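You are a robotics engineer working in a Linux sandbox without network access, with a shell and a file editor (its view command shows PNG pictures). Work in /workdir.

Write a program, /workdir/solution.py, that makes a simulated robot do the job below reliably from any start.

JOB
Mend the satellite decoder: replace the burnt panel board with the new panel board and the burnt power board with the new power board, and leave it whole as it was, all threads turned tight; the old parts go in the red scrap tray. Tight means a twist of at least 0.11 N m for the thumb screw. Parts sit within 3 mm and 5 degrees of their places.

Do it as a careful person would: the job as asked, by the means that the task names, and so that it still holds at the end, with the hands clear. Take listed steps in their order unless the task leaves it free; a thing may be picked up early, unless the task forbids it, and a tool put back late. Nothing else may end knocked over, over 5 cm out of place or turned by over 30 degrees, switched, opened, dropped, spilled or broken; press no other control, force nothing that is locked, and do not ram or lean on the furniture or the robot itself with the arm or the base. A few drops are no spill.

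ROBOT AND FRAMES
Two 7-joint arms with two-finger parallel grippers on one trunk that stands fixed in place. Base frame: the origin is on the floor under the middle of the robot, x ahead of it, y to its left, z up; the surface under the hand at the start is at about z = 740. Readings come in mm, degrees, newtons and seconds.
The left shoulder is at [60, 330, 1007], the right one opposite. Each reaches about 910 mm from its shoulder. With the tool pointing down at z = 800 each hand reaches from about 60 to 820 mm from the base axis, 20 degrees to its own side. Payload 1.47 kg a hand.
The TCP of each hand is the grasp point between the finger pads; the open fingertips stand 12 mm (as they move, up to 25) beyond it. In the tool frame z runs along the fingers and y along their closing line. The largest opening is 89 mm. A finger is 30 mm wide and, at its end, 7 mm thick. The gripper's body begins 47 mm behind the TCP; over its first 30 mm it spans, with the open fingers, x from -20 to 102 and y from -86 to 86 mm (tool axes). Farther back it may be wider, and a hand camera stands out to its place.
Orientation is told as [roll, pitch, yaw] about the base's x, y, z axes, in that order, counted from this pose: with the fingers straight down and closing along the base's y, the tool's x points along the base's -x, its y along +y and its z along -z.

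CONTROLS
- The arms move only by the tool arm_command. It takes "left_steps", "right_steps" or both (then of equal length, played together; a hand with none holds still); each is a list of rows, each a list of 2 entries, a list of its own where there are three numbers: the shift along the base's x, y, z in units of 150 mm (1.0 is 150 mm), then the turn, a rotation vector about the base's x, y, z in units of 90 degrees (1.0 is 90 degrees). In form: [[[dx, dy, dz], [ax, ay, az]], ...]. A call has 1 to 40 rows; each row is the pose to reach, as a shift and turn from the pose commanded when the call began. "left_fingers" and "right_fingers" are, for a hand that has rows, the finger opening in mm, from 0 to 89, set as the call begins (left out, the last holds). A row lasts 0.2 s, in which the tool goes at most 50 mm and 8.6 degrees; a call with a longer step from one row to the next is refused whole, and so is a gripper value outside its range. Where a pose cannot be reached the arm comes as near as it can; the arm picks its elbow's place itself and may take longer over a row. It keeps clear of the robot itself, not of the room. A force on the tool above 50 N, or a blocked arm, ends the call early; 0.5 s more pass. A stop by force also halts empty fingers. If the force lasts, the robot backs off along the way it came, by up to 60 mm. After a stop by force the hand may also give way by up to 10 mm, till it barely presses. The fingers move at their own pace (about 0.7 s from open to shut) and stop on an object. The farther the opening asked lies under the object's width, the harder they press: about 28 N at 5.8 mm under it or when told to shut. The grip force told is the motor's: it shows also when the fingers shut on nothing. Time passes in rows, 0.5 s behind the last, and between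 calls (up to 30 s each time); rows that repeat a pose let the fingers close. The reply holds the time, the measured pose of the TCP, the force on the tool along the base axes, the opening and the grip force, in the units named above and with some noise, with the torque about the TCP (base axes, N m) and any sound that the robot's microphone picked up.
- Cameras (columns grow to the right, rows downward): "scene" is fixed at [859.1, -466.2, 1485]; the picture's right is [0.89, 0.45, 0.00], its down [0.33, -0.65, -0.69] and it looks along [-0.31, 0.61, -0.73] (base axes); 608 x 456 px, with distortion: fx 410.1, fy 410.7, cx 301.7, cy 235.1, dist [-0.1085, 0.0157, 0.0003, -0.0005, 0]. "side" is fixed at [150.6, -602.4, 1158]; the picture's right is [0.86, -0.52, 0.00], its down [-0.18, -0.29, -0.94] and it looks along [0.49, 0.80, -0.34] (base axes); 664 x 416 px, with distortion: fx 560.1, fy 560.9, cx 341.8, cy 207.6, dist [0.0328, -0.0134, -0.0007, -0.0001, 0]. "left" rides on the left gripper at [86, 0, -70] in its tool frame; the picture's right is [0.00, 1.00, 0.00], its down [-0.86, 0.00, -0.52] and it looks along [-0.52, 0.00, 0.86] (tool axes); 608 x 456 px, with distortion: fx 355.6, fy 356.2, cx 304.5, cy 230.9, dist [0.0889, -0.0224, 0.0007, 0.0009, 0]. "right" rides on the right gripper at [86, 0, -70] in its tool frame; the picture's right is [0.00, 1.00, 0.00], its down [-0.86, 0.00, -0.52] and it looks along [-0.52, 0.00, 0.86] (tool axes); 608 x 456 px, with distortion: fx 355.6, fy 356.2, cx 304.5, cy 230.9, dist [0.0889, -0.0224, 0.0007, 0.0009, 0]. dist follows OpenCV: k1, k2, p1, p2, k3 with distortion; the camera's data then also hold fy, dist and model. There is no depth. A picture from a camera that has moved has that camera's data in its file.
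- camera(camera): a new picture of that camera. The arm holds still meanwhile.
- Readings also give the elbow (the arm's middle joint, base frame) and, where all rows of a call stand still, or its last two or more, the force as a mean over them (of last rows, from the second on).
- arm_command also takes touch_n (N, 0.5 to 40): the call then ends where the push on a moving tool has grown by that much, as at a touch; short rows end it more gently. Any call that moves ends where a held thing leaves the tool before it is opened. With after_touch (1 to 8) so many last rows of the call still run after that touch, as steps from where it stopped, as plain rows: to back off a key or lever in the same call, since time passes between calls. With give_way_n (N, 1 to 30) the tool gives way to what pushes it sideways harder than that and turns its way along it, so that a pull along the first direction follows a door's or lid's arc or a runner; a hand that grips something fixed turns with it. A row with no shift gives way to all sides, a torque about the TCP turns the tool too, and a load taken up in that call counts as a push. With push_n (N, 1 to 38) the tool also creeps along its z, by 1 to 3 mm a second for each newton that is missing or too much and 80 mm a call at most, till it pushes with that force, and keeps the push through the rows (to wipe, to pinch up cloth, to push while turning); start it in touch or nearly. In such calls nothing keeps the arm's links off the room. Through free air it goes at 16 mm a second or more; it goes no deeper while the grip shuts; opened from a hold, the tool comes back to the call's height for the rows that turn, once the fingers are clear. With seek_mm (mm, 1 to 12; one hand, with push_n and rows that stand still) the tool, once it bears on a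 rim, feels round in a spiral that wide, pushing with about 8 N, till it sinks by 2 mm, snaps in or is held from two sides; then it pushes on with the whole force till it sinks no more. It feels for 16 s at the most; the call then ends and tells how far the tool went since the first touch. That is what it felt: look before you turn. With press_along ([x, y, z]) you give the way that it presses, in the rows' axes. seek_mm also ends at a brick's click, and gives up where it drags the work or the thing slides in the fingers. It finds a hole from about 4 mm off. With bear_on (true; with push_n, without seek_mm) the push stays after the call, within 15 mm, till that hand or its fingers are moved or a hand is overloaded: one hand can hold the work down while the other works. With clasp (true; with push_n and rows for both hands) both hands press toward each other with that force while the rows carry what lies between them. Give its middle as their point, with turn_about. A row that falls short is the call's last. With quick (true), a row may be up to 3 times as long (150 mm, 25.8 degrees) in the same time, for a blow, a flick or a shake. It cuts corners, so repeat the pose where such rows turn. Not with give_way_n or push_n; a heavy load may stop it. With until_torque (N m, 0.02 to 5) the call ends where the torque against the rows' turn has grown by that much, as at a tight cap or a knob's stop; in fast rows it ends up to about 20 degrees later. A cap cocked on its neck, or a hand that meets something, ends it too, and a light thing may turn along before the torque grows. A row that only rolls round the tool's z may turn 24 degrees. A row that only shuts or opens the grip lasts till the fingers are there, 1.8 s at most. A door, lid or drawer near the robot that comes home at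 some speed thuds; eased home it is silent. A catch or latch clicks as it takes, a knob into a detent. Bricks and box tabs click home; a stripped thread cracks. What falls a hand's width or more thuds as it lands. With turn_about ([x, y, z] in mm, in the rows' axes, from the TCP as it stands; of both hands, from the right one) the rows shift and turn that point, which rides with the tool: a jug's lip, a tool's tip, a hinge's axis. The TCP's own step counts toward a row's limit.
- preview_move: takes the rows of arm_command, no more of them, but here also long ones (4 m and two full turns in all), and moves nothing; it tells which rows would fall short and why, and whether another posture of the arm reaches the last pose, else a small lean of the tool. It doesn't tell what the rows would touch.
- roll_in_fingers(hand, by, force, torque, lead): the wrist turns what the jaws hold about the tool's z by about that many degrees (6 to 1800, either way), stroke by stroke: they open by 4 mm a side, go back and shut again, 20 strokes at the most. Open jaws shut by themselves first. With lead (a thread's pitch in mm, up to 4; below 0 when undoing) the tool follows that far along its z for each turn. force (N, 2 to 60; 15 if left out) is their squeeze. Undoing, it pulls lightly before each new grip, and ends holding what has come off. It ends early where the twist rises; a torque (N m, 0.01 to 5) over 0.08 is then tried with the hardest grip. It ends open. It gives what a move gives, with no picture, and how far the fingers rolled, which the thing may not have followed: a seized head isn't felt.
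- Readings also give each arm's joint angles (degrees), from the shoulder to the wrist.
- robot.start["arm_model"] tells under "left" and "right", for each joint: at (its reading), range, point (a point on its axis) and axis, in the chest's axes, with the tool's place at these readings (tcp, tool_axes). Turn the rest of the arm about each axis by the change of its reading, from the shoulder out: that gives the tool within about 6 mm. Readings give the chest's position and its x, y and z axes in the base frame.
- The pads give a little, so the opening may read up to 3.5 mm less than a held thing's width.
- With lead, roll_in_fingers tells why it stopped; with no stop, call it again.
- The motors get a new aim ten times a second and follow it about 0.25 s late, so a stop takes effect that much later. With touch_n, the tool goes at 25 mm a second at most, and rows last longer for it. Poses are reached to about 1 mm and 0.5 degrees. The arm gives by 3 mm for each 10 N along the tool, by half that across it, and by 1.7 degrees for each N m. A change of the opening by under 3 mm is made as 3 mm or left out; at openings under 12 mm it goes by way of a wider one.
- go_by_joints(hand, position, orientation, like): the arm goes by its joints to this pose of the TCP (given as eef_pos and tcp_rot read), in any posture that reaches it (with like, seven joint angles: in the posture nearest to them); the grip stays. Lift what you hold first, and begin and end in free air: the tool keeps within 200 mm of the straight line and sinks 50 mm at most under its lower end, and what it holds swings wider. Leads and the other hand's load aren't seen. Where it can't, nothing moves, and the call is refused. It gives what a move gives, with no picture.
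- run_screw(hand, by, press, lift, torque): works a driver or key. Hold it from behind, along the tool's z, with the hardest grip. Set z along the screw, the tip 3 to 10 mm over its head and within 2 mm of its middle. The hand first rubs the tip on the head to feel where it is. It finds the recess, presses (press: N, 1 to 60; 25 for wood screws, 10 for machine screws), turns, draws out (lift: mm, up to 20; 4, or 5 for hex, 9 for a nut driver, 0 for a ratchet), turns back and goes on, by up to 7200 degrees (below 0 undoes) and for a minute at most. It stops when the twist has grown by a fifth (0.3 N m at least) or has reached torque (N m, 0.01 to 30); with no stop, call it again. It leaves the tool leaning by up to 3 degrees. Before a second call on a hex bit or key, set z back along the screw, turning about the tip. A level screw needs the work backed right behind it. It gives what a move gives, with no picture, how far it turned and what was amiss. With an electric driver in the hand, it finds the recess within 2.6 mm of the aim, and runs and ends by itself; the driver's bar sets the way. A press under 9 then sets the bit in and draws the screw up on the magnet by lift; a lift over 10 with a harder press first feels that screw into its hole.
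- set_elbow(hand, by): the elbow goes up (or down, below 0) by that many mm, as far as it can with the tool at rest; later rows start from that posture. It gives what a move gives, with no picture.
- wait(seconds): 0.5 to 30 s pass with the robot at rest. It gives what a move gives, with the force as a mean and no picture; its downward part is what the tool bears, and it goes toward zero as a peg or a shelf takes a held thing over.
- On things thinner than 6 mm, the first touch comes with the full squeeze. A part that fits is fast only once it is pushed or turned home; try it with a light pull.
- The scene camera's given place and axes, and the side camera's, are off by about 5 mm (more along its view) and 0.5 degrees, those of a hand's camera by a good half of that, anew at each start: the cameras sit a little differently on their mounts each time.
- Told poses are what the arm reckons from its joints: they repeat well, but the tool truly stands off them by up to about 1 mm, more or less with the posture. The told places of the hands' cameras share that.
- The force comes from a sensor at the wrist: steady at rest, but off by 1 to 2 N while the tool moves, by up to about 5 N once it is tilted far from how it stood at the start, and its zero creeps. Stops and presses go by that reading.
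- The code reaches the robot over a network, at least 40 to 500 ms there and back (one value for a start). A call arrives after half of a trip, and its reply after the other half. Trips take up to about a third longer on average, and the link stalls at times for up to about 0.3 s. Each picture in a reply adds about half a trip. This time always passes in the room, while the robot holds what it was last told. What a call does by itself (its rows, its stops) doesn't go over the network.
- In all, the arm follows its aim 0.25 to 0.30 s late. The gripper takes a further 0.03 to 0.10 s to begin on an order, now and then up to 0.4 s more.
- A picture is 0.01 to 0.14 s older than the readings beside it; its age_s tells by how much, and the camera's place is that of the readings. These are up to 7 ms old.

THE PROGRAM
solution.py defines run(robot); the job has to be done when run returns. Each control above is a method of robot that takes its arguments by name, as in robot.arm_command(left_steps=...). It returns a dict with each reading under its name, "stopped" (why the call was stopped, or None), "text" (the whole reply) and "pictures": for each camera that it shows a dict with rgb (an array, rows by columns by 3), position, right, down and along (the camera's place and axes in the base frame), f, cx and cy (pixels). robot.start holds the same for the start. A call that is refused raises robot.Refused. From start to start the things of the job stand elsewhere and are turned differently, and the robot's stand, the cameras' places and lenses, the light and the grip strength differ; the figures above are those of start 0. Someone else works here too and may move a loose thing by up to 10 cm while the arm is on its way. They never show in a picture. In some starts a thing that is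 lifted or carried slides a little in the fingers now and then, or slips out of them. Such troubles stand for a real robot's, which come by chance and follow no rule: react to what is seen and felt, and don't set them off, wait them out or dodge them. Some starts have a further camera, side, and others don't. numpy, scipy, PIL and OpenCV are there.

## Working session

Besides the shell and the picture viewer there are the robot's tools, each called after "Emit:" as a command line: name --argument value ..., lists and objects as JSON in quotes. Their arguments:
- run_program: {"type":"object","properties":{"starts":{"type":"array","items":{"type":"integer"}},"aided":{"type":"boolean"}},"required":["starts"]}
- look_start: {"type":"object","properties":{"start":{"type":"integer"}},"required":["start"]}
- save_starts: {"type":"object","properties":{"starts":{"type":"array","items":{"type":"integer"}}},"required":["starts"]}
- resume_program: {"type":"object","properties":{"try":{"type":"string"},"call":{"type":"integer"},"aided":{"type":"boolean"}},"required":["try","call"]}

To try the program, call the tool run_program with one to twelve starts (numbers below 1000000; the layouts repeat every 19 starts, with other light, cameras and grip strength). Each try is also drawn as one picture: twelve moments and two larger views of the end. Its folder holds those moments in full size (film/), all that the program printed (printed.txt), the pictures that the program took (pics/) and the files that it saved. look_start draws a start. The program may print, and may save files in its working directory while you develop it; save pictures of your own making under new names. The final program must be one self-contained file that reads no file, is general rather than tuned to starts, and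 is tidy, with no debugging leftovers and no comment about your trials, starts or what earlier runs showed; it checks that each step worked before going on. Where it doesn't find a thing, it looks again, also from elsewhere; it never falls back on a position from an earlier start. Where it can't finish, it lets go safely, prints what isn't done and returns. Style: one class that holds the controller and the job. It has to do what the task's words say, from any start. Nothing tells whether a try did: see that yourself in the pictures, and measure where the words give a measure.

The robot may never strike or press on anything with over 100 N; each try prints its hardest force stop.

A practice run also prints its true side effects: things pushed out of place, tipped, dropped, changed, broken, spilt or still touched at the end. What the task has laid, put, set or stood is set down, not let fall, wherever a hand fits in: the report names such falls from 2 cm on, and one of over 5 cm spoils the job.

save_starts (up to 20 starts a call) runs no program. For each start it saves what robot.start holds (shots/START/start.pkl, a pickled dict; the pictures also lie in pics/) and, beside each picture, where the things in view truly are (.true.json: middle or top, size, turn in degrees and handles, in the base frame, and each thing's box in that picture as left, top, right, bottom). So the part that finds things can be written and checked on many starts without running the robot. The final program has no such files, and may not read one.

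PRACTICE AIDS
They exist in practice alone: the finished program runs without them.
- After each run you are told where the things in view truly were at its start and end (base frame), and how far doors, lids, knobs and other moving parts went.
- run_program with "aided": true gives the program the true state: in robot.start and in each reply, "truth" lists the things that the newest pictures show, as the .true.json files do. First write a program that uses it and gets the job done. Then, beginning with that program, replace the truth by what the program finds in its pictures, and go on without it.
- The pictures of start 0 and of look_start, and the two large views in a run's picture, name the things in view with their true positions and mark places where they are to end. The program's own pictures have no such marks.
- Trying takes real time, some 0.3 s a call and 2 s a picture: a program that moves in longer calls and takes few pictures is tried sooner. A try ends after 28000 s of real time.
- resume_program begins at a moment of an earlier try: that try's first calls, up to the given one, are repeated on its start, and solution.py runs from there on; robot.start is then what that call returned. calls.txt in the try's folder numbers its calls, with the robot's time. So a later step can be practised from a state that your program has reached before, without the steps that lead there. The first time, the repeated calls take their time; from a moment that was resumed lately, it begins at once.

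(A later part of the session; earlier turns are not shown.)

```bash
cd /workdir && ls && wc -l src/* && cat src/a_head.py && cat build.py
```

```text
build.py
dev
list_truth.py
pics
runs
shots
solution.py
src
src_023
src_028
start0
v
  229 src/a_head.py
  315 src/b_vision.py
   59 src/c_arm.py
  695 src/d_job.py
 1298 total
"""Mend the satellite decoder: open it, change its two burnt boards and close it again.

Lengths are in mm, angles in degrees, forces in newtons. A pose is a 4 x 4 matrix.
"""
from itertools import product
from types import SimpleNamespace

import cv2
import numpy as np
from scipy import ndimage
from scipy.spatial.transform import Rotation

TABLE = 740.0
TABLE_EDGE = 230  # the table is sure to reach this near to the robot
HANDS = ("left", "right")
OTHER = {"left": "right", "right": "left"}
SIDE = {"left": 1, "right": -1}


# ---------------------------------------------------------------- poses

def shift(x=0.0, y=0.0, z=0.0):
    pose = np.eye(4)
    pose[:3, 3] = x, y, z
    return pose


def turn(x=0.0, y=0.0, z=0.0):
    """The turn by a rotation vector."""
    pose = np.eye(4)
    pose[:3, :3] = cv2.Rodrigues(np.radians([x, y, z]).astype(float))[0]
    return pose


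def turn_of(pose):
    return Rotation.from_matrix(pose[:3, :3]).as_rotvec(degrees=True)


def yaw_of(pose):
    return np.degrees(np.arctan2(pose[1, 0], pose[0, 0]))


def wrap(angle):
    return (angle + 180) % 360 - 180


def apply(pose, points):
    return np.asarray(points, float) @ pose[:3, :3].T + pose[:3, 3]


def unit(vectors):
    return vectors / np.linalg.norm(vectors, axis=-1, keepdims=True)


def on_table(x, y, yaw):
    return shift(x, y, TABLE) @ turn(z=yaw)


def axes_of(pose):
    return shift(*-pose[:3, 3]) @ pose


def at_least(height, pose):
    return shift(z=max(height - pose[2, 3], 0)) @ pose


def close(a, b, distance, angle):
    return length(a[:3, 3] - b[:3, 3]) < distance and length(turn_of(inverse(a) @ b)) < angle


def poses_between(start, goal, pace):
    """Poses on a straight line to the goal, turning about the vertical and tilting at even rates."""
    way, change = (goal - start)[:3, 3], axes_of(goal @ inverse(start))
    yaw = wrap(2 * np.degrees(np.arctan2(*Rotation.from_matrix(change[:3, :3]).as_quat()[2:])))
    tilt = turn_of(turn(z=-yaw) @ change)
    count = int(max(length(way) / pace, length([yaw, *tilt]) / 8)) + 1
    return [shift(*start[:3, 3] + k * way) @ turn(z=k * yaw) @ turn(*k * tilt) @ axes_of(start)
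            for k in np.arange(1, count + 1) / count]


def require(condition, complaint):
    if not condition:
        raise RuntimeError(complaint)


inverse = np.linalg.inv
length = np.linalg.norm
DOWN = turn(y=180)


# ---------------------------------------------------------------- the parts

# Colour of each surface, and how sure it is to be brighter (+) or darker (-) than its neighbours.
# "any" hides what is behind it and is not measured itself.
PAINTS = {
    "table": ((196, 172, 120), 0.03),
    "grey": ((86, 88, 90), 0.0),
    "green": ((45, 110, 50), 0.0),
    "yellow": ((170, 140, 45), 0.0),
    "blue": ((45, 70, 140), 0.0),
    "red": ((165, 50, 42), 0.0),
    "brown": ((75, 58, 45), -0.4),
    "white": ((190, 188, 180), 0.3),
    "dark": ((40, 40, 40), -0.5),
    "slot": ((40, 41, 42), -0.5),
    "any": ((90, 90, 90), 0.0),
}
PAINT = {name: index for index, name in enumerate(PAINTS)}


def shape(*boxes):
    """A body made of boxes (paint, x0, x1, y0, y1, z0, z1), with points along its edges."""
    low = np.array([np.minimum(box[1::2], box[2::2]) for box in boxes], float)
    high = np.array([np.maximum(box[1::2], box[2::2]) for box in boxes], float)
    paint = np.array([PAINT[box[0]] for box in boxes])
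    corners = np.array([list(product(*zip(a, b))) for a, b in zip(low, high)])
    rows = []
    for k, axis in product(np.flatnonzero(paint != PAINT["any"]), range(3)):
        size, way = high[k, axis] - low[k, axis], np.eye(3)[axis]
        count = 1 if paint[k] == PAINT["slot"] else int(np.clip(size / 2.5, 3, 2.5 * size ** 0.5))
        for corner in corners[k][corners[k][:, axis] == low[k, axis]]:
            rows += [(*corner + way * size * (n + 1) / (count + 1), *way, size) for n in range(count)]
    rows = np.reshape(rows, (-1, 7))
    return SimpleNamespace(boxes=boxes, low=low, high=high, paint=paint, corners=corners,
                           points=rows[:, :3], ways=rows[:, 3:6], sizes=rows[:, 6])


def both_sides(paint, x0, x1, *rest):
    return (paint, x0, x1, *rest), (paint, -x0, -x1, *rest)


# The decoder's frame: the origin lies on the table under the vent, y points to the screws' side.
SHELL = (("grey", -109.7, 109.7, -71, 69.7, 3, 5),
         *both_sides("grey", 108, 110, -71, 69.7, 3, 24),
         ("grey", -109.7, 109.7, 67.3, 69.8, 3, 44.4),
         ("grey", -113.6, 113.6, -75.3, -70.9, 4, 47),
         ("any", -118, 118, -79, 74, 0, 4.9))
BASE = shape(*SHELL,
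             *both_sides("any", 91, 105, 52, 66, 5, 45),
             *both_sides("grey", 56, 66.5, -51, -41, 5, 29),
             ("green", -3.5, 91.5, -30.5, 54.5, 8.6, 10.1),
             ("white", 28.3, 71.7, 24.3, 49.7, 20.1, 20.2),
             ("white", 27.9, 52.1, -26, -16, 30.7, 30.8))
COVER = shape(("grey", -114, 114, -69.7, 73.9, 45, 47),
              *both_sides("grey", 112, 114, -69.7, 73.9, 10, 47),
              ("grey", -50, 50, -20, 20, 47, 59),
              *[("slot", x - 1.15, x + 1.15, -14.15, 14.15, 59, 59.1) for x in range(-42, 43, 6)],
              *both_sides("any", 88, 108, 49, 69, 47, 66))
DECODER = shape(*SHELL, *COVER.boxes)
PANEL = shape(("green", -62.5, 62.5, -0.8, 0.8, -14, 14),
              ("any", -31.5, 5.5, -7.8, -0.8, -8, 8),
              ("any", 9, 52, -7, -0.8, -7.5, 6))
CAPACITORS = ((-26, 9.3), (-19.2, -15.2), (23.5, -3), (22.3, -15.7))
POWER = shape(("yellow", -35, 35, -22.5, 22.5, 0, 1.6),
              ("dark", -11.7, 11.9, -7.7, 7.7, 1.6, 23.6),
              ("any", -8.5, 8.5, -11.5, 11.5, 4, 21),
              *[("any", x - 4, x + 4, y - 4, y + 4, 1.6, 13.6) for x, y in CAPACITORS])
PLUG = shape(("blue", -12, 12, -6, 6, 9, 20.6),
             ("blue", -12, 12, -30, -6, 18.6, 20.6),
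             ("blue", -12, 12, -30, -19.5, 13, 20.6),
             ("any", -10, 10, -1.5, 1.5, 0, 9))
TRAY = shape(("red", -99.6, 99.6, -69.6, 69.6, 0, 27.8))
TRAY_FLOOR = shape(("red", -88, 88, -58, 58, 0, 4))
SCREWS = ((-98, 59), (98, 59))
SCREW_TOP = 61


def repainted(body, paint, place=(0, 0, 0)):
    """The boxes of a body in one paint, moved to a place."""
    return [(paint, *np.add(box[1:], np.repeat(place, 2))) for box in body.boxes]


def grip_at(pose, width, opening, shut=0, cost=0):
    """A pose of the tool on a part: how wide the part is there, and how far the fingers open and shut."""
    return SimpleNamespace(pose=pose, width=width, opening=opening, shut=shut, cost=cost, misses=0)


def grips_from_above(place, yaw, *fingers):
    return [grip_at(shift(*place) @ turn(z=yaw + half) @ DOWN, *fingers) for half in (0, 180)]


def part(name, body, grips=(), seat=(0, 0, 0), entry=0, rests=(np.eye(4),), marks=(), mark_size=1, level=False):
    """A thing of the job.

    seat: its place in the decoder. entry: how far above that it first can touch.
    rests: the ways it can lie. marks: spots of strong contrast that tell its two ends apart.
    level: whether it is sure to stand flat on the table.
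    """
    return SimpleNamespace(name=name, shape=body, paint=body.boxes[0][0], grips=grips, seat=shift(*seat),
                           entry=entry, rests=rests, marks=np.reshape(marks, (-1, 3)), mark_size=mark_size,
                           level=level, pose=None, view=None, inside=False, grip=None, in_hand=None)


def panel_board(name, paint):
    by_the_top = [grip for x in (0, -40, 40) for grip in grips_from_above((x, 0, 33.5), 0, 2.6, 13, 0, abs(x))]
    by_the_edges = [grip_at(turn(z=face) @ turn(y=end) @ shift(x, depth) @ turn(x=90), 28.2, 38, 23, abs(x - 47))
                    for (face, depth), end, x in product(((0, 19), (180, 21.5)), (0, 180), (8, 20, 32, 45, 55))]
    pads = ((5.1, -6.2), (55.2, -1.4), (46.5, -1.3), (40, -8), (35.4, 7.3), (35.8, -7.4), (-5.8, -1.5), (-39.5, 3.7))
    marks = [(x, 0.8, z) for x, z in pads] + list(product((-27, -19, -11), [-7.8], (-5.5, 5.5)))
    return part(name, shape(repainted(PANEL, paint)[0], *PANEL.boxes[1:]), by_the_top + by_the_edges,
                (0, -46, 25.8), 18, [turn(x=roll) for roll in (90, -90, 0)], marks, 2)


def power_board(name, paint):
    return part(name, shape(repainted(POWER, paint)[0], *POWER.boxes[1:]), grips_from_above((0, 0, 39), 90, 24, 36),
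                (-55, 18.2, 15.2), 6, marks=[(-19.2, -15.2, 4), (-19.2, -15.2, 9), (-26, -7.3, 3)], mark_size=3.5)


def vented(name, body):
    return part(name, body, grips_from_above((0, 0, 73), 0, 40, 64), (0, 0.8, 0), 4,
                marks=[(-94, 55, 50), (94, 55, 50)], mark_size=7, level=body is DECODER)


def link_plug():
    return part("link plug", PLUG, grips_from_above((0, -2, 36), 90, 24, 36), (39.8, -21, 22.5), 8.5, [turn(x=21)])


def corners_of(item, pose):
    return apply(pose, item.shape.corners.reshape(-1, 3))


def middle_of(item, pose):
    corners = corners_of(item, pose)
    return (corners.min(0) + corners.max(0)) / 2


def floating(item, pose, height):
    """The pose, moved up or down till the item's lowest point is that high over the table."""
    return shift(z=TABLE + height - corners_of(item, pose)[:, 2].min()) @ pose
"""build.py final | dev [troubles=N] [last=K] [resume=RUN:CALL]"""
import sys,glob,base64,pickle,zlib
src=''.join(open(f).read() for f in sorted(glob.glob('/workdir/src/*.py')))
if sys.argv[1]=='dev':
    o=dict(a.split('=') for a in sys.argv[2:]); st=None; first=0
    if 'resume' in o:
        r,first=o['resume'].split(':'); s=pickle.loads(zlib.decompress(open(f'/workdir/runs/{r}/state_{first}.pkl','rb').read()))
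        for p in s['parts']: p.view=None
        s['reading']={k:v for k,v in s['reading'].items() if k not in('pictures','truth')}
        st=base64.b64encode(zlib.compress(pickle.dumps(s))).decode()
    src+=f"\nTROUBLES, LAST, FIRST = {o.get('troubles',99)}, {o.get('last')}, {first}\nSTATE = {st!r}\nSEED = {o.get('seed',0)}\nDROPS = { {k.split(':')[0]:int(k.split(':')[1]) for k in o.get('drop','').split(',') if k} }\n"+open('/workdir/dev/wrap.py').read()
    if 'extra' in o: src+=open(o['extra']).read()
import dis,builtins
code=compile(src,'solution.py','exec'); G={}; import os; cwd=os.getcwd(); os.chdir('/tmp'); exec(code,G); os.chdir(cwd)
def walk(c):
    for i in dis.get_instructions(c):
        if i.opname=='LOAD_GLOBAL' and i.argval not in G and not hasattr(builtins,i.argval) and i.argval not in('SPY','RNG'): raise SystemExit(f'UNDEFINED {i.argval} in {c.co_name}')
    for k in c.co_consts:
        if hasattr(k,'co_code'): walk(k)
walk(code); import re
for n in set(re.findall(r'self\.(\w+)\(',src)):
    if not hasattr(G['Mender'],n): raise SystemExit('UNDEFINED self.'+n)
pass; open('/workdir/solution.py','w').write(src)
```

```bash
cd /workdir && cat src/b_vision.py
```

```text
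# ---------------------------------------------------------------- measuring

# How far a fit may shift and turn a thing, along and about three axes.
FIXED = (1e-4,) * 6
FLAT = (20, 20, 0.03, 0.02, 0.02, 10)
KNOWN = (0.5, 0.5, 0.3, 0.1, 0.1, 0.2)
BRUSHED = (1.5, 1.5, 0.3, 0.1, 0.1, 1)
SETTLED = (1.5, 1.5, 1, 0.5, 0.5, 0.5)
NUDGED = (20, 20, 0.5, 0.2, 0.2, 10)
LOOSE = (20, 20, 3, 2, 2, 10)
FREE = (20, 20, 20, 15, 15, 15)
PINCHED = (5, 0.4, 5, 0.5, 5, 0.5)
SAME_ARM = (0.25, 0.25, 0.25, 0.025, 0.025, 0.025)
OTHER_ARM = (2, 2, 2, 0.3, 0.3, 0.3)
MOUNTED = (5, 5, 5, 0.4, 0.4, 0.4)
REACHES = (20, 14, 9, 6, 4, 2.5, 1.5, 1.5, 1.5)  # how far a fit looks for edges, stage by stage
CAMERA = shift(86.3, 0, -70) @ turn(y=-31.1) @ turn(z=90)


def sight(point, distance, yaw, lean=0.0):
    """The pose of a tool whose camera sees a point from this distance, clear of the fingers."""
    return shift(*point) @ turn(z=yaw) @ turn(y=-lean) @ DOWN @ shift(*-apply(CAMERA, (0, -distance / 6, distance)))


def gripper(opening):
    """The gripper's body and its fingers in the tool frame, with a little to spare."""
    tip, inner = 24.3 - 12.3 * (opening / 89) ** 3, opening / 2 - 1
    boxes = [("any", -24, 104, -inner - 46, inner + 46, -130, -45)]
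    for side in (1, -1):
        boxes += [("any", -17, 17, side * inner, side * (inner + 8), tip - 42, tip + 1),
                  ("any", -17, 17, side * inner, side * (inner + 14), tip - 42, tip - 14),
                  ("any", -19, 19, side * inner, side * (inner + 22), tip - 60, tip - 34),
                  ("any", -19, 19, side * inner, side * (inner + 36), tip - 75, tip - 48)]
    return shape(*boxes)


def white_balance(rgb):
    """Gains that take a camera's colour cast away, from a picture that shows mostly the table."""
    pixels = cv2.blur(rgb, (5, 5))[::6, ::6].reshape(-1, 3) + 1.0
    red, green, blue = pixels.T
    pixels = pixels[(red > 1.15 * blue) & (red > 0.95 * green) & (red < 1.6 * green) & (pixels.max(1) < 250)]
    pixels = pixels[pixels[:, 1] >= np.median(pixels[:, 1])]
    gains = PAINTS["table"][0] / np.median(pixels / pixels[:, 1:2], 0)
    return gains / gains[1]


def view_of(picture, gains, mount, opening):
    eye = shift(*picture["position"])
    eye[:3, :3] = Rotation.from_matrix(np.c_[picture["right"], picture["down"], picture["along"]]).as_matrix()
    view = SimpleNamespace(image=(picture["rgb"] * gains).astype(np.float32), eye=eye @ mount, slack=FIXED,
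                           focal=np.array([picture["f"], picture.get("fy", picture["f"])]),
                           centre=np.array([picture["cx"], picture["cy"]]), dist=picture.get("dist", np.zeros(5)))
    clear = np.ones(view.image.shape[:2], np.uint8)
    for corners in gripper(opening).corners[1:]:
        pixels = project(view, apply(eye @ inverse(CAMERA), corners))[0]
        cv2.fillConvexPoly(clear, cv2.convexHull(pixels.astype(np.int32)), 0)
    view.open = cv2.erode(clear, np.ones((9, 9))).astype(np.float32)
    return view


def project(view, points):
    """Pixels and depths of points in the base frame."""
    local = apply(inverse(view.eye), points)
    depth = np.maximum(local[..., 2], 1.0)
    x, y = local[..., 0] / depth, local[..., 1] / depth
    k1, k2, p1, p2, k3 = view.dist
    r = np.minimum(x * x + y * y, 1.5)
    gain = 1 + r * (k1 + r * (k2 + r * k3))
    bent = np.stack([x * gain + 2 * p1 * x * y + p2 * (r + 2 * x * x),
                     y * gain + p1 * (r + 2 * y * y) + 2 * p2 * x * y], -1)
    return np.clip(bent * view.focal + view.centre, -9999, 9999), depth


def sample(image, pixels):
    if not pixels.size:
        return np.zeros(pixels.shape[:2])
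    return cv2.remap(image, pixels.astype(np.float32), None, cv2.INTER_LINEAR)


def cast(origin, targets, things):
    """The paint that each ray meets first, and where (1 is at its target)."""
    ahead, _, up = (targets - origin).T
    on_the_table = origin[..., 0] + ahead * (origin[..., 2] - TABLE) / np.maximum(-up, 1e-6) > TABLE_EDGE
    nearest, paint = np.full(len(targets), np.inf), np.where(on_the_table, PAINT["table"], PAINT["any"])
    for thing in things:
        back = inverse(thing.pose)
        start = apply(back, origin)[..., None, :]
        way = apply(back, targets)[:, None] - start + 1e-9
        a, b = (thing.shape.low - start) / way, (thing.shape.high - start) / way
        enter, leave = np.minimum(a, b).max(2), np.maximum(a, b).min(2)
        enter[(enter > leave) | (enter < 0)] = np.inf
        closer = enter.min(1) < nearest
        nearest[closer] = enter.min(1)[closer]
        paint[closer] = thing.shape.paint[enter.argmin(1)][closer]
    return paint, nearest


def overlap(body, pose, things):
    """The share of the lines between the corners of a body's boxes that run into any of the things."""
    ends = np.array([pair for corners in apply(pose, body.corners) for pair in product(corners, repeat=2)])
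    return np.mean(cast(ends[:, 0], ends[:, 1], things)[1] < 1)


def outline(view, thing, things):
    """Points of a thing's edges at which the view shows one paint next to another."""
    eye = view.eye[:3, 3]
    points = apply(thing.pose, thing.shape.points)
    ways = thing.shape.ways @ thing.pose[:3, :3].T
    pixels, depth = project(view, points)
    keep = sample(view.open, pixels[None])[0] > 0.99
    slant = length(np.cross(ways, unit(points - eye)), axis=1)
    keep &= (slant > 0.25) & (slant * thing.shape.sizes * view.focal[0] / depth > 3.5)
    keep &= cast(eye, points, things)[1] > 1 - 0.3 / depth
    points, ways, depth = points[keep], ways[keep], depth[keep]
    across = unit(np.cross(ways, points - eye))
    step = across * (depth / view.focal[0])[:, None]
    far_a, a, b, far_b = (cast(eye, points + k * step, things)[0] for k in (1.5, 0.1, -0.1, -1.5))
    keep = (a != b) & (a == far_a) & (b == far_b) & (a != PAINT["any"]) & (b != PAINT["any"])
    tone = np.array([np.log(colour) - np.log(colour).mean() + bright for colour, bright in PAINTS.values()])
    back = inverse(thing.pose)
    return SimpleNamespace(points=apply(back, points[keep]), ways=ways[keep] @ back[:3, :3].T,
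                           across=across[keep] @ back[:3, :3].T, contrast=unit(tone[a[keep]] - tone[b[keep]]),
                           fine=(a[keep] == PAINT["slot"]) | (b[keep] == PAINT["slot"]))


def edge_gaps(view, pose, edges, reach):
    """How many pixels each edge lies beside its place, how that changes per mm, and which were found."""
    points = apply(pose, edges.points)
    pixels, depth = project(view, points)
    slopes = np.stack([project(view, points + 0.01 * axis)[0] - pixels for axis in np.eye(3)], 1) / 0.01
    along = unit(np.einsum("ni,nij->nj", edges.ways @ pose[:3, :3].T, slopes) + 1e-9)
    normal = along[:, ::-1] * (1, -1)
    normal *= np.sign(np.einsum("ni,nij,nj->n", edges.across @ pose[:3, :3].T, slopes, normal))[:, None]
    span = np.maximum(reach * view.focal[0] / depth, 3.0)
    steps = np.linspace(-1.4, 1.4, 43)
    line = pixels[:, None] + steps[:, None] * (span[:, None] * normal)[:, None]
    colours = sum(sample(view.image, line + k * along[:, None]) for k in (-2, -1, 0, 1, 2)) / 5
    if reach > 2:
        colours = 100 * np.log(colours + 15)  # so that edges in shadow count as much as lit ones
    rise = 7.5 * ndimage.gaussian_filter1d(np.einsum("nsc,nc->ns", colours, edges.contrast), 3, order=1)
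    rise *= sample(view.open, line) > 0.99
    before, here, after = rise[:, 5:-7], rise[:, 6:-6], rise[:, 7:-5]
    peaks = here * (here > before) * (here >= after) * (before != 0) * (after != 0)
    best = np.arange(len(points)), (peaks * (1 - 0.5 * steps[6:-6] ** 2)).argmax(1)
    between = 0.5 * (after[best] - before[best]) / np.maximum(2 * here[best] - before[best] - after[best], 1e-6)
    gaps = (steps[6:-6][best[1]] + np.clip(between, -1, 1) * (steps[1] - steps[0])) * span
    found = (peaks[best] > 2.5) & (~edges.fine | (reach < 3))
    return gaps, np.einsum("nij,nj->ni", slopes, normal), found, span


def leverage(frame, points, slopes):
    """Pixels per mm and per degree when the points move with a frame, along and about its axes."""
    slopes = slopes @ frame[:3, :3]
    return np.hstack([slopes, np.radians(np.cross(apply(inverse(frame), points), slopes))])


def model(body, pose, slack=FIXED, axes=np.eye(4)):
    return SimpleNamespace(shape=body, pose=pose, slack=slack, axes=axes_of(axes), score=0.0)


def fit(views, things, reaches=REACHES[1:], mount_slack=FIXED):
    """Move things and cameras, each within its slack, till the things' edges lie on the pictures'.

    Sets pose and score (the share of its edges that was found) of each thing and returns the
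    correction of the mount that all the views have in common.
    """
    movers = [*things, *views]
    slack = np.concatenate([mover.slack for mover in movers] + [np.broadcast_to(mount_slack, 6)])
    moved, mount, edges = np.zeros(len(slack)), np.eye(4), {}
    for stage, reach in enumerate(reaches):
        rows, gaps, spans = [np.zeros((0, len(slack)))], [[]], [[]]
        hits = [[] for _ in things]
        frames = [shift(*thing.pose[:3, 3]) @ thing.axes for thing in things]
        for (v, view), (t, thing) in product(enumerate(views, len(things)), enumerate(things)):
            if thing.slack is FIXED:
                continue
            if stage % 3 == 0:
                edges[v, t] = outline(view, thing, things)
            if not len(edges[v, t].points):
                continue
            gap, slopes, found, span = edge_gaps(view, thing.pose, edges[v, t], reach)
            hits[t] += list((found * np.where(np.abs(gap) < 0.4 * span, 1, 0.5))[~edges[v, t].fine])
            points = apply(thing.pose, edges[v, t].points[found])
            row = np.zeros((len(points), len(slack)))
            row[:, 6 * t:6 * t + 6] = leverage(frames[t], points, slopes[found])
            row[:, 6 * v:6 * v + 6] = row[:, -6:] = -leverage(view.eye, points, slopes[found])
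            rows.append(row)
            gaps.append(gap[found])
            spans.append(span[found])
        rows, gaps, spans = np.vstack(rows), np.concatenate(gaps), np.concatenate(spans)
        change = np.zeros(len(slack))
        for width in (1, 0.5, 0.25, 0.15, 0.12):
            weighted = rows.T / (1 + ((gaps - rows @ change) / (width * spans)) ** 2) ** 2
            change = np.linalg.solve(weighted @ rows + np.diag(slack ** -2.0), weighted @ gaps - moved / slack ** 2)
        moved += change
        steps = [shift(*part[:3]) @ turn(*part[3:]) for part in change.reshape(-1, 6)]
        mount = mount @ steps[-1]
        for thing, frame, step, hit in zip(things, frames, steps, hits):
            thing.pose = frame @ step @ inverse(frame) @ thing.pose
            thing.score = sum(hit) / max(len(hit), 16)
        for view, step in zip(views, steps[len(things):]):
            view.eye = view.eye @ steps[-1] @ step
    return mount


# ---------------------------------------------------------------- finding

CELL = 3
CELLS = np.mgrid[150:880:CELL, -540:690:CELL].transpose(1, 2, 0).astype(float)


def painted(view, paint):
    """Where a view shows this paint."""
    red, green, blue = np.moveaxis(cv2.GaussianBlur(view.image, (0, 0), 1) + 2, 2, 0)
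    warm, cool, light = np.log(red / green), np.log(blue / green), green / np.percentile(green, 80)
    masks = {"table": (np.abs(warm - 0.13) < 0.065) & (np.abs(cool + 0.37) < 0.11) & (light > 0.3),
             "grey": (np.abs(warm) < 0.1) & (np.abs(cool + 0.04) < 0.14) & (light < 1.1),
             "green": (warm < -0.25) & (cool < -0.25),
             "yellow": (np.abs(warm - 0.12) < 0.12) & (cool < -0.52),
             "blue": cool > 0.2,
             "red": warm > 0.55,
             "brown": (np.abs(warm - 0.2) < 0.2) & (cool < 0.05) & (light < 0.55)}
    masks["mixed"] = ~masks["table"] & ~masks["red"]
    return masks[paint].astype(np.float32)


def plan(views, paint, height):
    """A map of the table at a height: 1 where the views show the paint, -1 where not, 0 where unseen."""
    votes, seen = 0, 0
    for view in views:
        pixels = project(view, np.insert(CELLS, 2, TABLE + height, 2))[0]
        votes += sample(view.open * (2 * painted(view, paint) - 1), pixels)
        seen += sample(view.open, pixels)
    return votes / np.maximum(seen, 1)


def area(body, pose, margin=0.0, cells=CELLS):
    """The cells of a map that lie under a body or within a margin of it."""
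    corners = (apply(pose, body.corners.reshape(-1, 3))[:, :2] - cells[0, 0]) / CELL
    mask = np.zeros(cells.shape[:2], np.uint8)
    hull = cv2.convexHull(np.round(corners[:, ::-1]).astype(np.int32))
    cv2.polylines(cv2.fillConvexPoly(mask, hull, 1), [hull], True, 1, max(round(2 * margin / CELL), 1))
    return mask > 0


def mean_under(values, body, pose, inner=None, outer=0.0):
    """For a body put at each cell of a map, the map's mean under it, or between two margins round it."""
    reach = CELL * int((length(body.corners, axis=2).max() + length(pose[:2, 3]) + outer) / CELL + 1)
    cells = np.mgrid[-reach:reach + 1:CELL, -reach:reach + 1:CELL].transpose(1, 2, 0)
    stencil = area(body, pose, outer, cells)
    if inner is not None:
        stencil &= ~area(body, pose, inner, cells)
    return cv2.filter2D(values.astype(np.float32), -1, stencil / stencil.sum(), borderType=cv2.BORDER_REPLICATE)


def candidates(views, item, elsewhere):
    """Poses at which a patch of the item's paint and size lies, the likeliest first."""
    found = []
    for rest in item.rests:
        middle = middle_of(item, rest)
        rest = floating(item, shift(*-middle) @ rest, 0)
        paint = np.where(elsewhere, -0.5, plan(views, item.paint, middle_of(item, rest)[2] - TABLE))
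        poses = [turn(z=yaw) @ rest for yaw in range(0, 180, 6)]
        matches = np.array([mean_under(paint, item.shape, pose) - mean_under(paint, item.shape, pose, 3, 18)
                            for pose in poses])
        best = matches.max(0)
        for _ in range(3):
            cell = np.unravel_index(best.argmax(), best.shape)
            if best[cell] > 0.5:
                found.append((best[cell], shift(*CELLS[cell]) @ poses[matches.argmax(0)[cell]]))
            best[length(CELLS - CELLS[cell], axis=2) < 90] = 0
    return [pose for _, pose in sorted(found, key=lambda match: -match[0])]


def speckle(view, item, pose):
    """How much contrast the view shows at those of an item's marks that face it."""
    patch = np.array(list(product(np.linspace(-1, 1, 7), repeat=2))) * item.mark_size @ view.eye[:3, :2].T
    marks, values = apply(pose, item.marks), [0.0]
    for mark in marks[cast(view.eye[:3, 3], marks, [model(shape(item.shape.boxes[0]), pose)])[1] > 0.999]:
        pixels = project(view, mark + patch)[0][None]
        if sample(view.open, pixels).min() > 0.99:
            values.append(np.log(sample(view.image, pixels)[0] + 5).std(0).max())
    return np.mean(values)


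def perched(view, item, pose, scenery):
    """A pose on the table, or those higher up that look the same where something else stands there."""
    middle = middle_of(item, pose)
    if cast(middle + (0, 0, 100), middle[None], scenery)[1] == np.inf:
        return [pose]
    ray = view.eye[:3, 3] - middle
    return [shift(*ray * height / ray[2]) @ pose for height in (0, 8, 16, 28, 40)]


def recognise(views, item, poses, scenery=()):
    """The model that fits the views best, of those that start from these poses, either way round."""
    things, poses = [], [higher for pose in poses for higher in perched(views[0], item, pose, scenery)]
    for pose, yaw in product(poses, (0, 180)):
        middle = shift(*middle_of(item, pose))
        pose = middle @ turn(z=yaw) @ inverse(middle) @ pose
        loose = model(item.shape, pose, LOOSE if len(views) == 1 else FREE)
        fit(views, [loose, *scenery])
        level = shift(*loose.pose[:2, 3], pose[2, 3]) @ turn(z=yaw_of(loose.pose @ inverse(pose))) @ axes_of(pose)
        flat = model(item.shape, level, FLAT)
        fit(views, [flat, *scenery], REACHES[4:])
        thing = flat if item.level or flat.score > loose.score - 0.05 else loose
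        points = apply(thing.pose, item.shape.points)
        buried = np.mean(cast(points + (0, 0, 100), points, scenery)[1] < 0.99) > 0.3
        thing.score = 0 if buried else max(flat.score, loose.score)
        things.append(thing)
    best = max(thing.score for thing in things)
    return max((thing for thing in things if thing.score > best - 0.15),
               key=lambda thing: thing.score + 2 * np.mean([speckle(view, item, thing.pose) for view in views]))
```

```bash
cd /workdir && cat src/c_arm.py
```

```text
# ---------------------------------------------------------------- the arms

def arm_of(start, hand):
    told = start["arm_model"][hand]
    chest, tool = shift(*start["chest position"]), shift(*told["tcp"])
    chest[:3, :3] = Rotation.from_matrix(np.transpose(start["chest axes"])).as_matrix()
    tool[:3, :3] = Rotation.from_matrix(np.transpose(told["tool_axes"])).as_matrix()
    return SimpleNamespace(points=apply(chest, told["point"]), axes=unit(apply(axes_of(chest), told["axis"])),
                           angles=np.array(told["at"]), ends=np.array(told["range"]), tool=chest @ tool)


def forward(arm, angles):
    """The tool's pose at these joint angles, and a point and the direction of each joint's axis."""
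    pose, points, axes = np.eye(4), [], []
    for point, axis, angle in zip(arm.points, arm.axes, angles - arm.angles):
        points.append(apply(pose, point))
        axes.append(pose[:3, :3] @ axis)
        joint = turn(*axis * angle)
        joint[:3, 3] = point - apply(joint, point)
        pose = pose @ joint
    return pose @ arm.tool, np.array(points), np.array(axes)


def bearing_of(arm, point):
    return np.degrees(np.arctan2(*(point - arm.points[0])[1::-1]))


def posture(arm, goal):
    """Joint angles, elbow up, that reach a pose of the tool; None where there are none."""
    bearing = bearing_of(arm, goal[:3, 3]) * arm.axes[0, 2]
    for swivel in (0, 25, -25):
        angles = np.array([bearing, 10, swivel, 90, 0, 80, 0], float)
        pose, _, axes = forward(arm, angles)
        angles[6] = turn_of(goal @ inverse(pose)) @ axes[6]
        for _ in range(20):
            pose, points, axes = forward(arm, angles)
            miss = np.r_[(goal - pose)[:3, 3] / 300, np.radians(turn_of(goal @ inverse(pose)))]
            if length(miss) < 1e-3:
                break
            rates = np.c_[np.cross(axes, pose[:3, 3] - points) / 300, axes].T * (1, 1, 0, 1, 1, 1, 1)
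            change = np.degrees(np.linalg.solve(rates.T @ rates + 1e-4 * np.eye(7), rates.T @ miss))
            angles = wrap(angles + change * min(1, 25 / np.abs(change).max()))
        else:
            return None
        if leeway(arm, angles) > 3:
            return angles
    return None


def leeway(arm, angles):
    """By how many degrees a posture stays off the joints' ends and off the stretched elbow."""
    return min((angles - arm.ends[:, 0]).min(), (arm.ends[:, 1] - angles).min(), angles[3] - 15)


def twist(arm, a, b):
    """About how far the tool turns about the vertical on its way from one posture to another."""
    return (b - a) @ forward(arm, (a + b) / 2)[2][:, 2]
```

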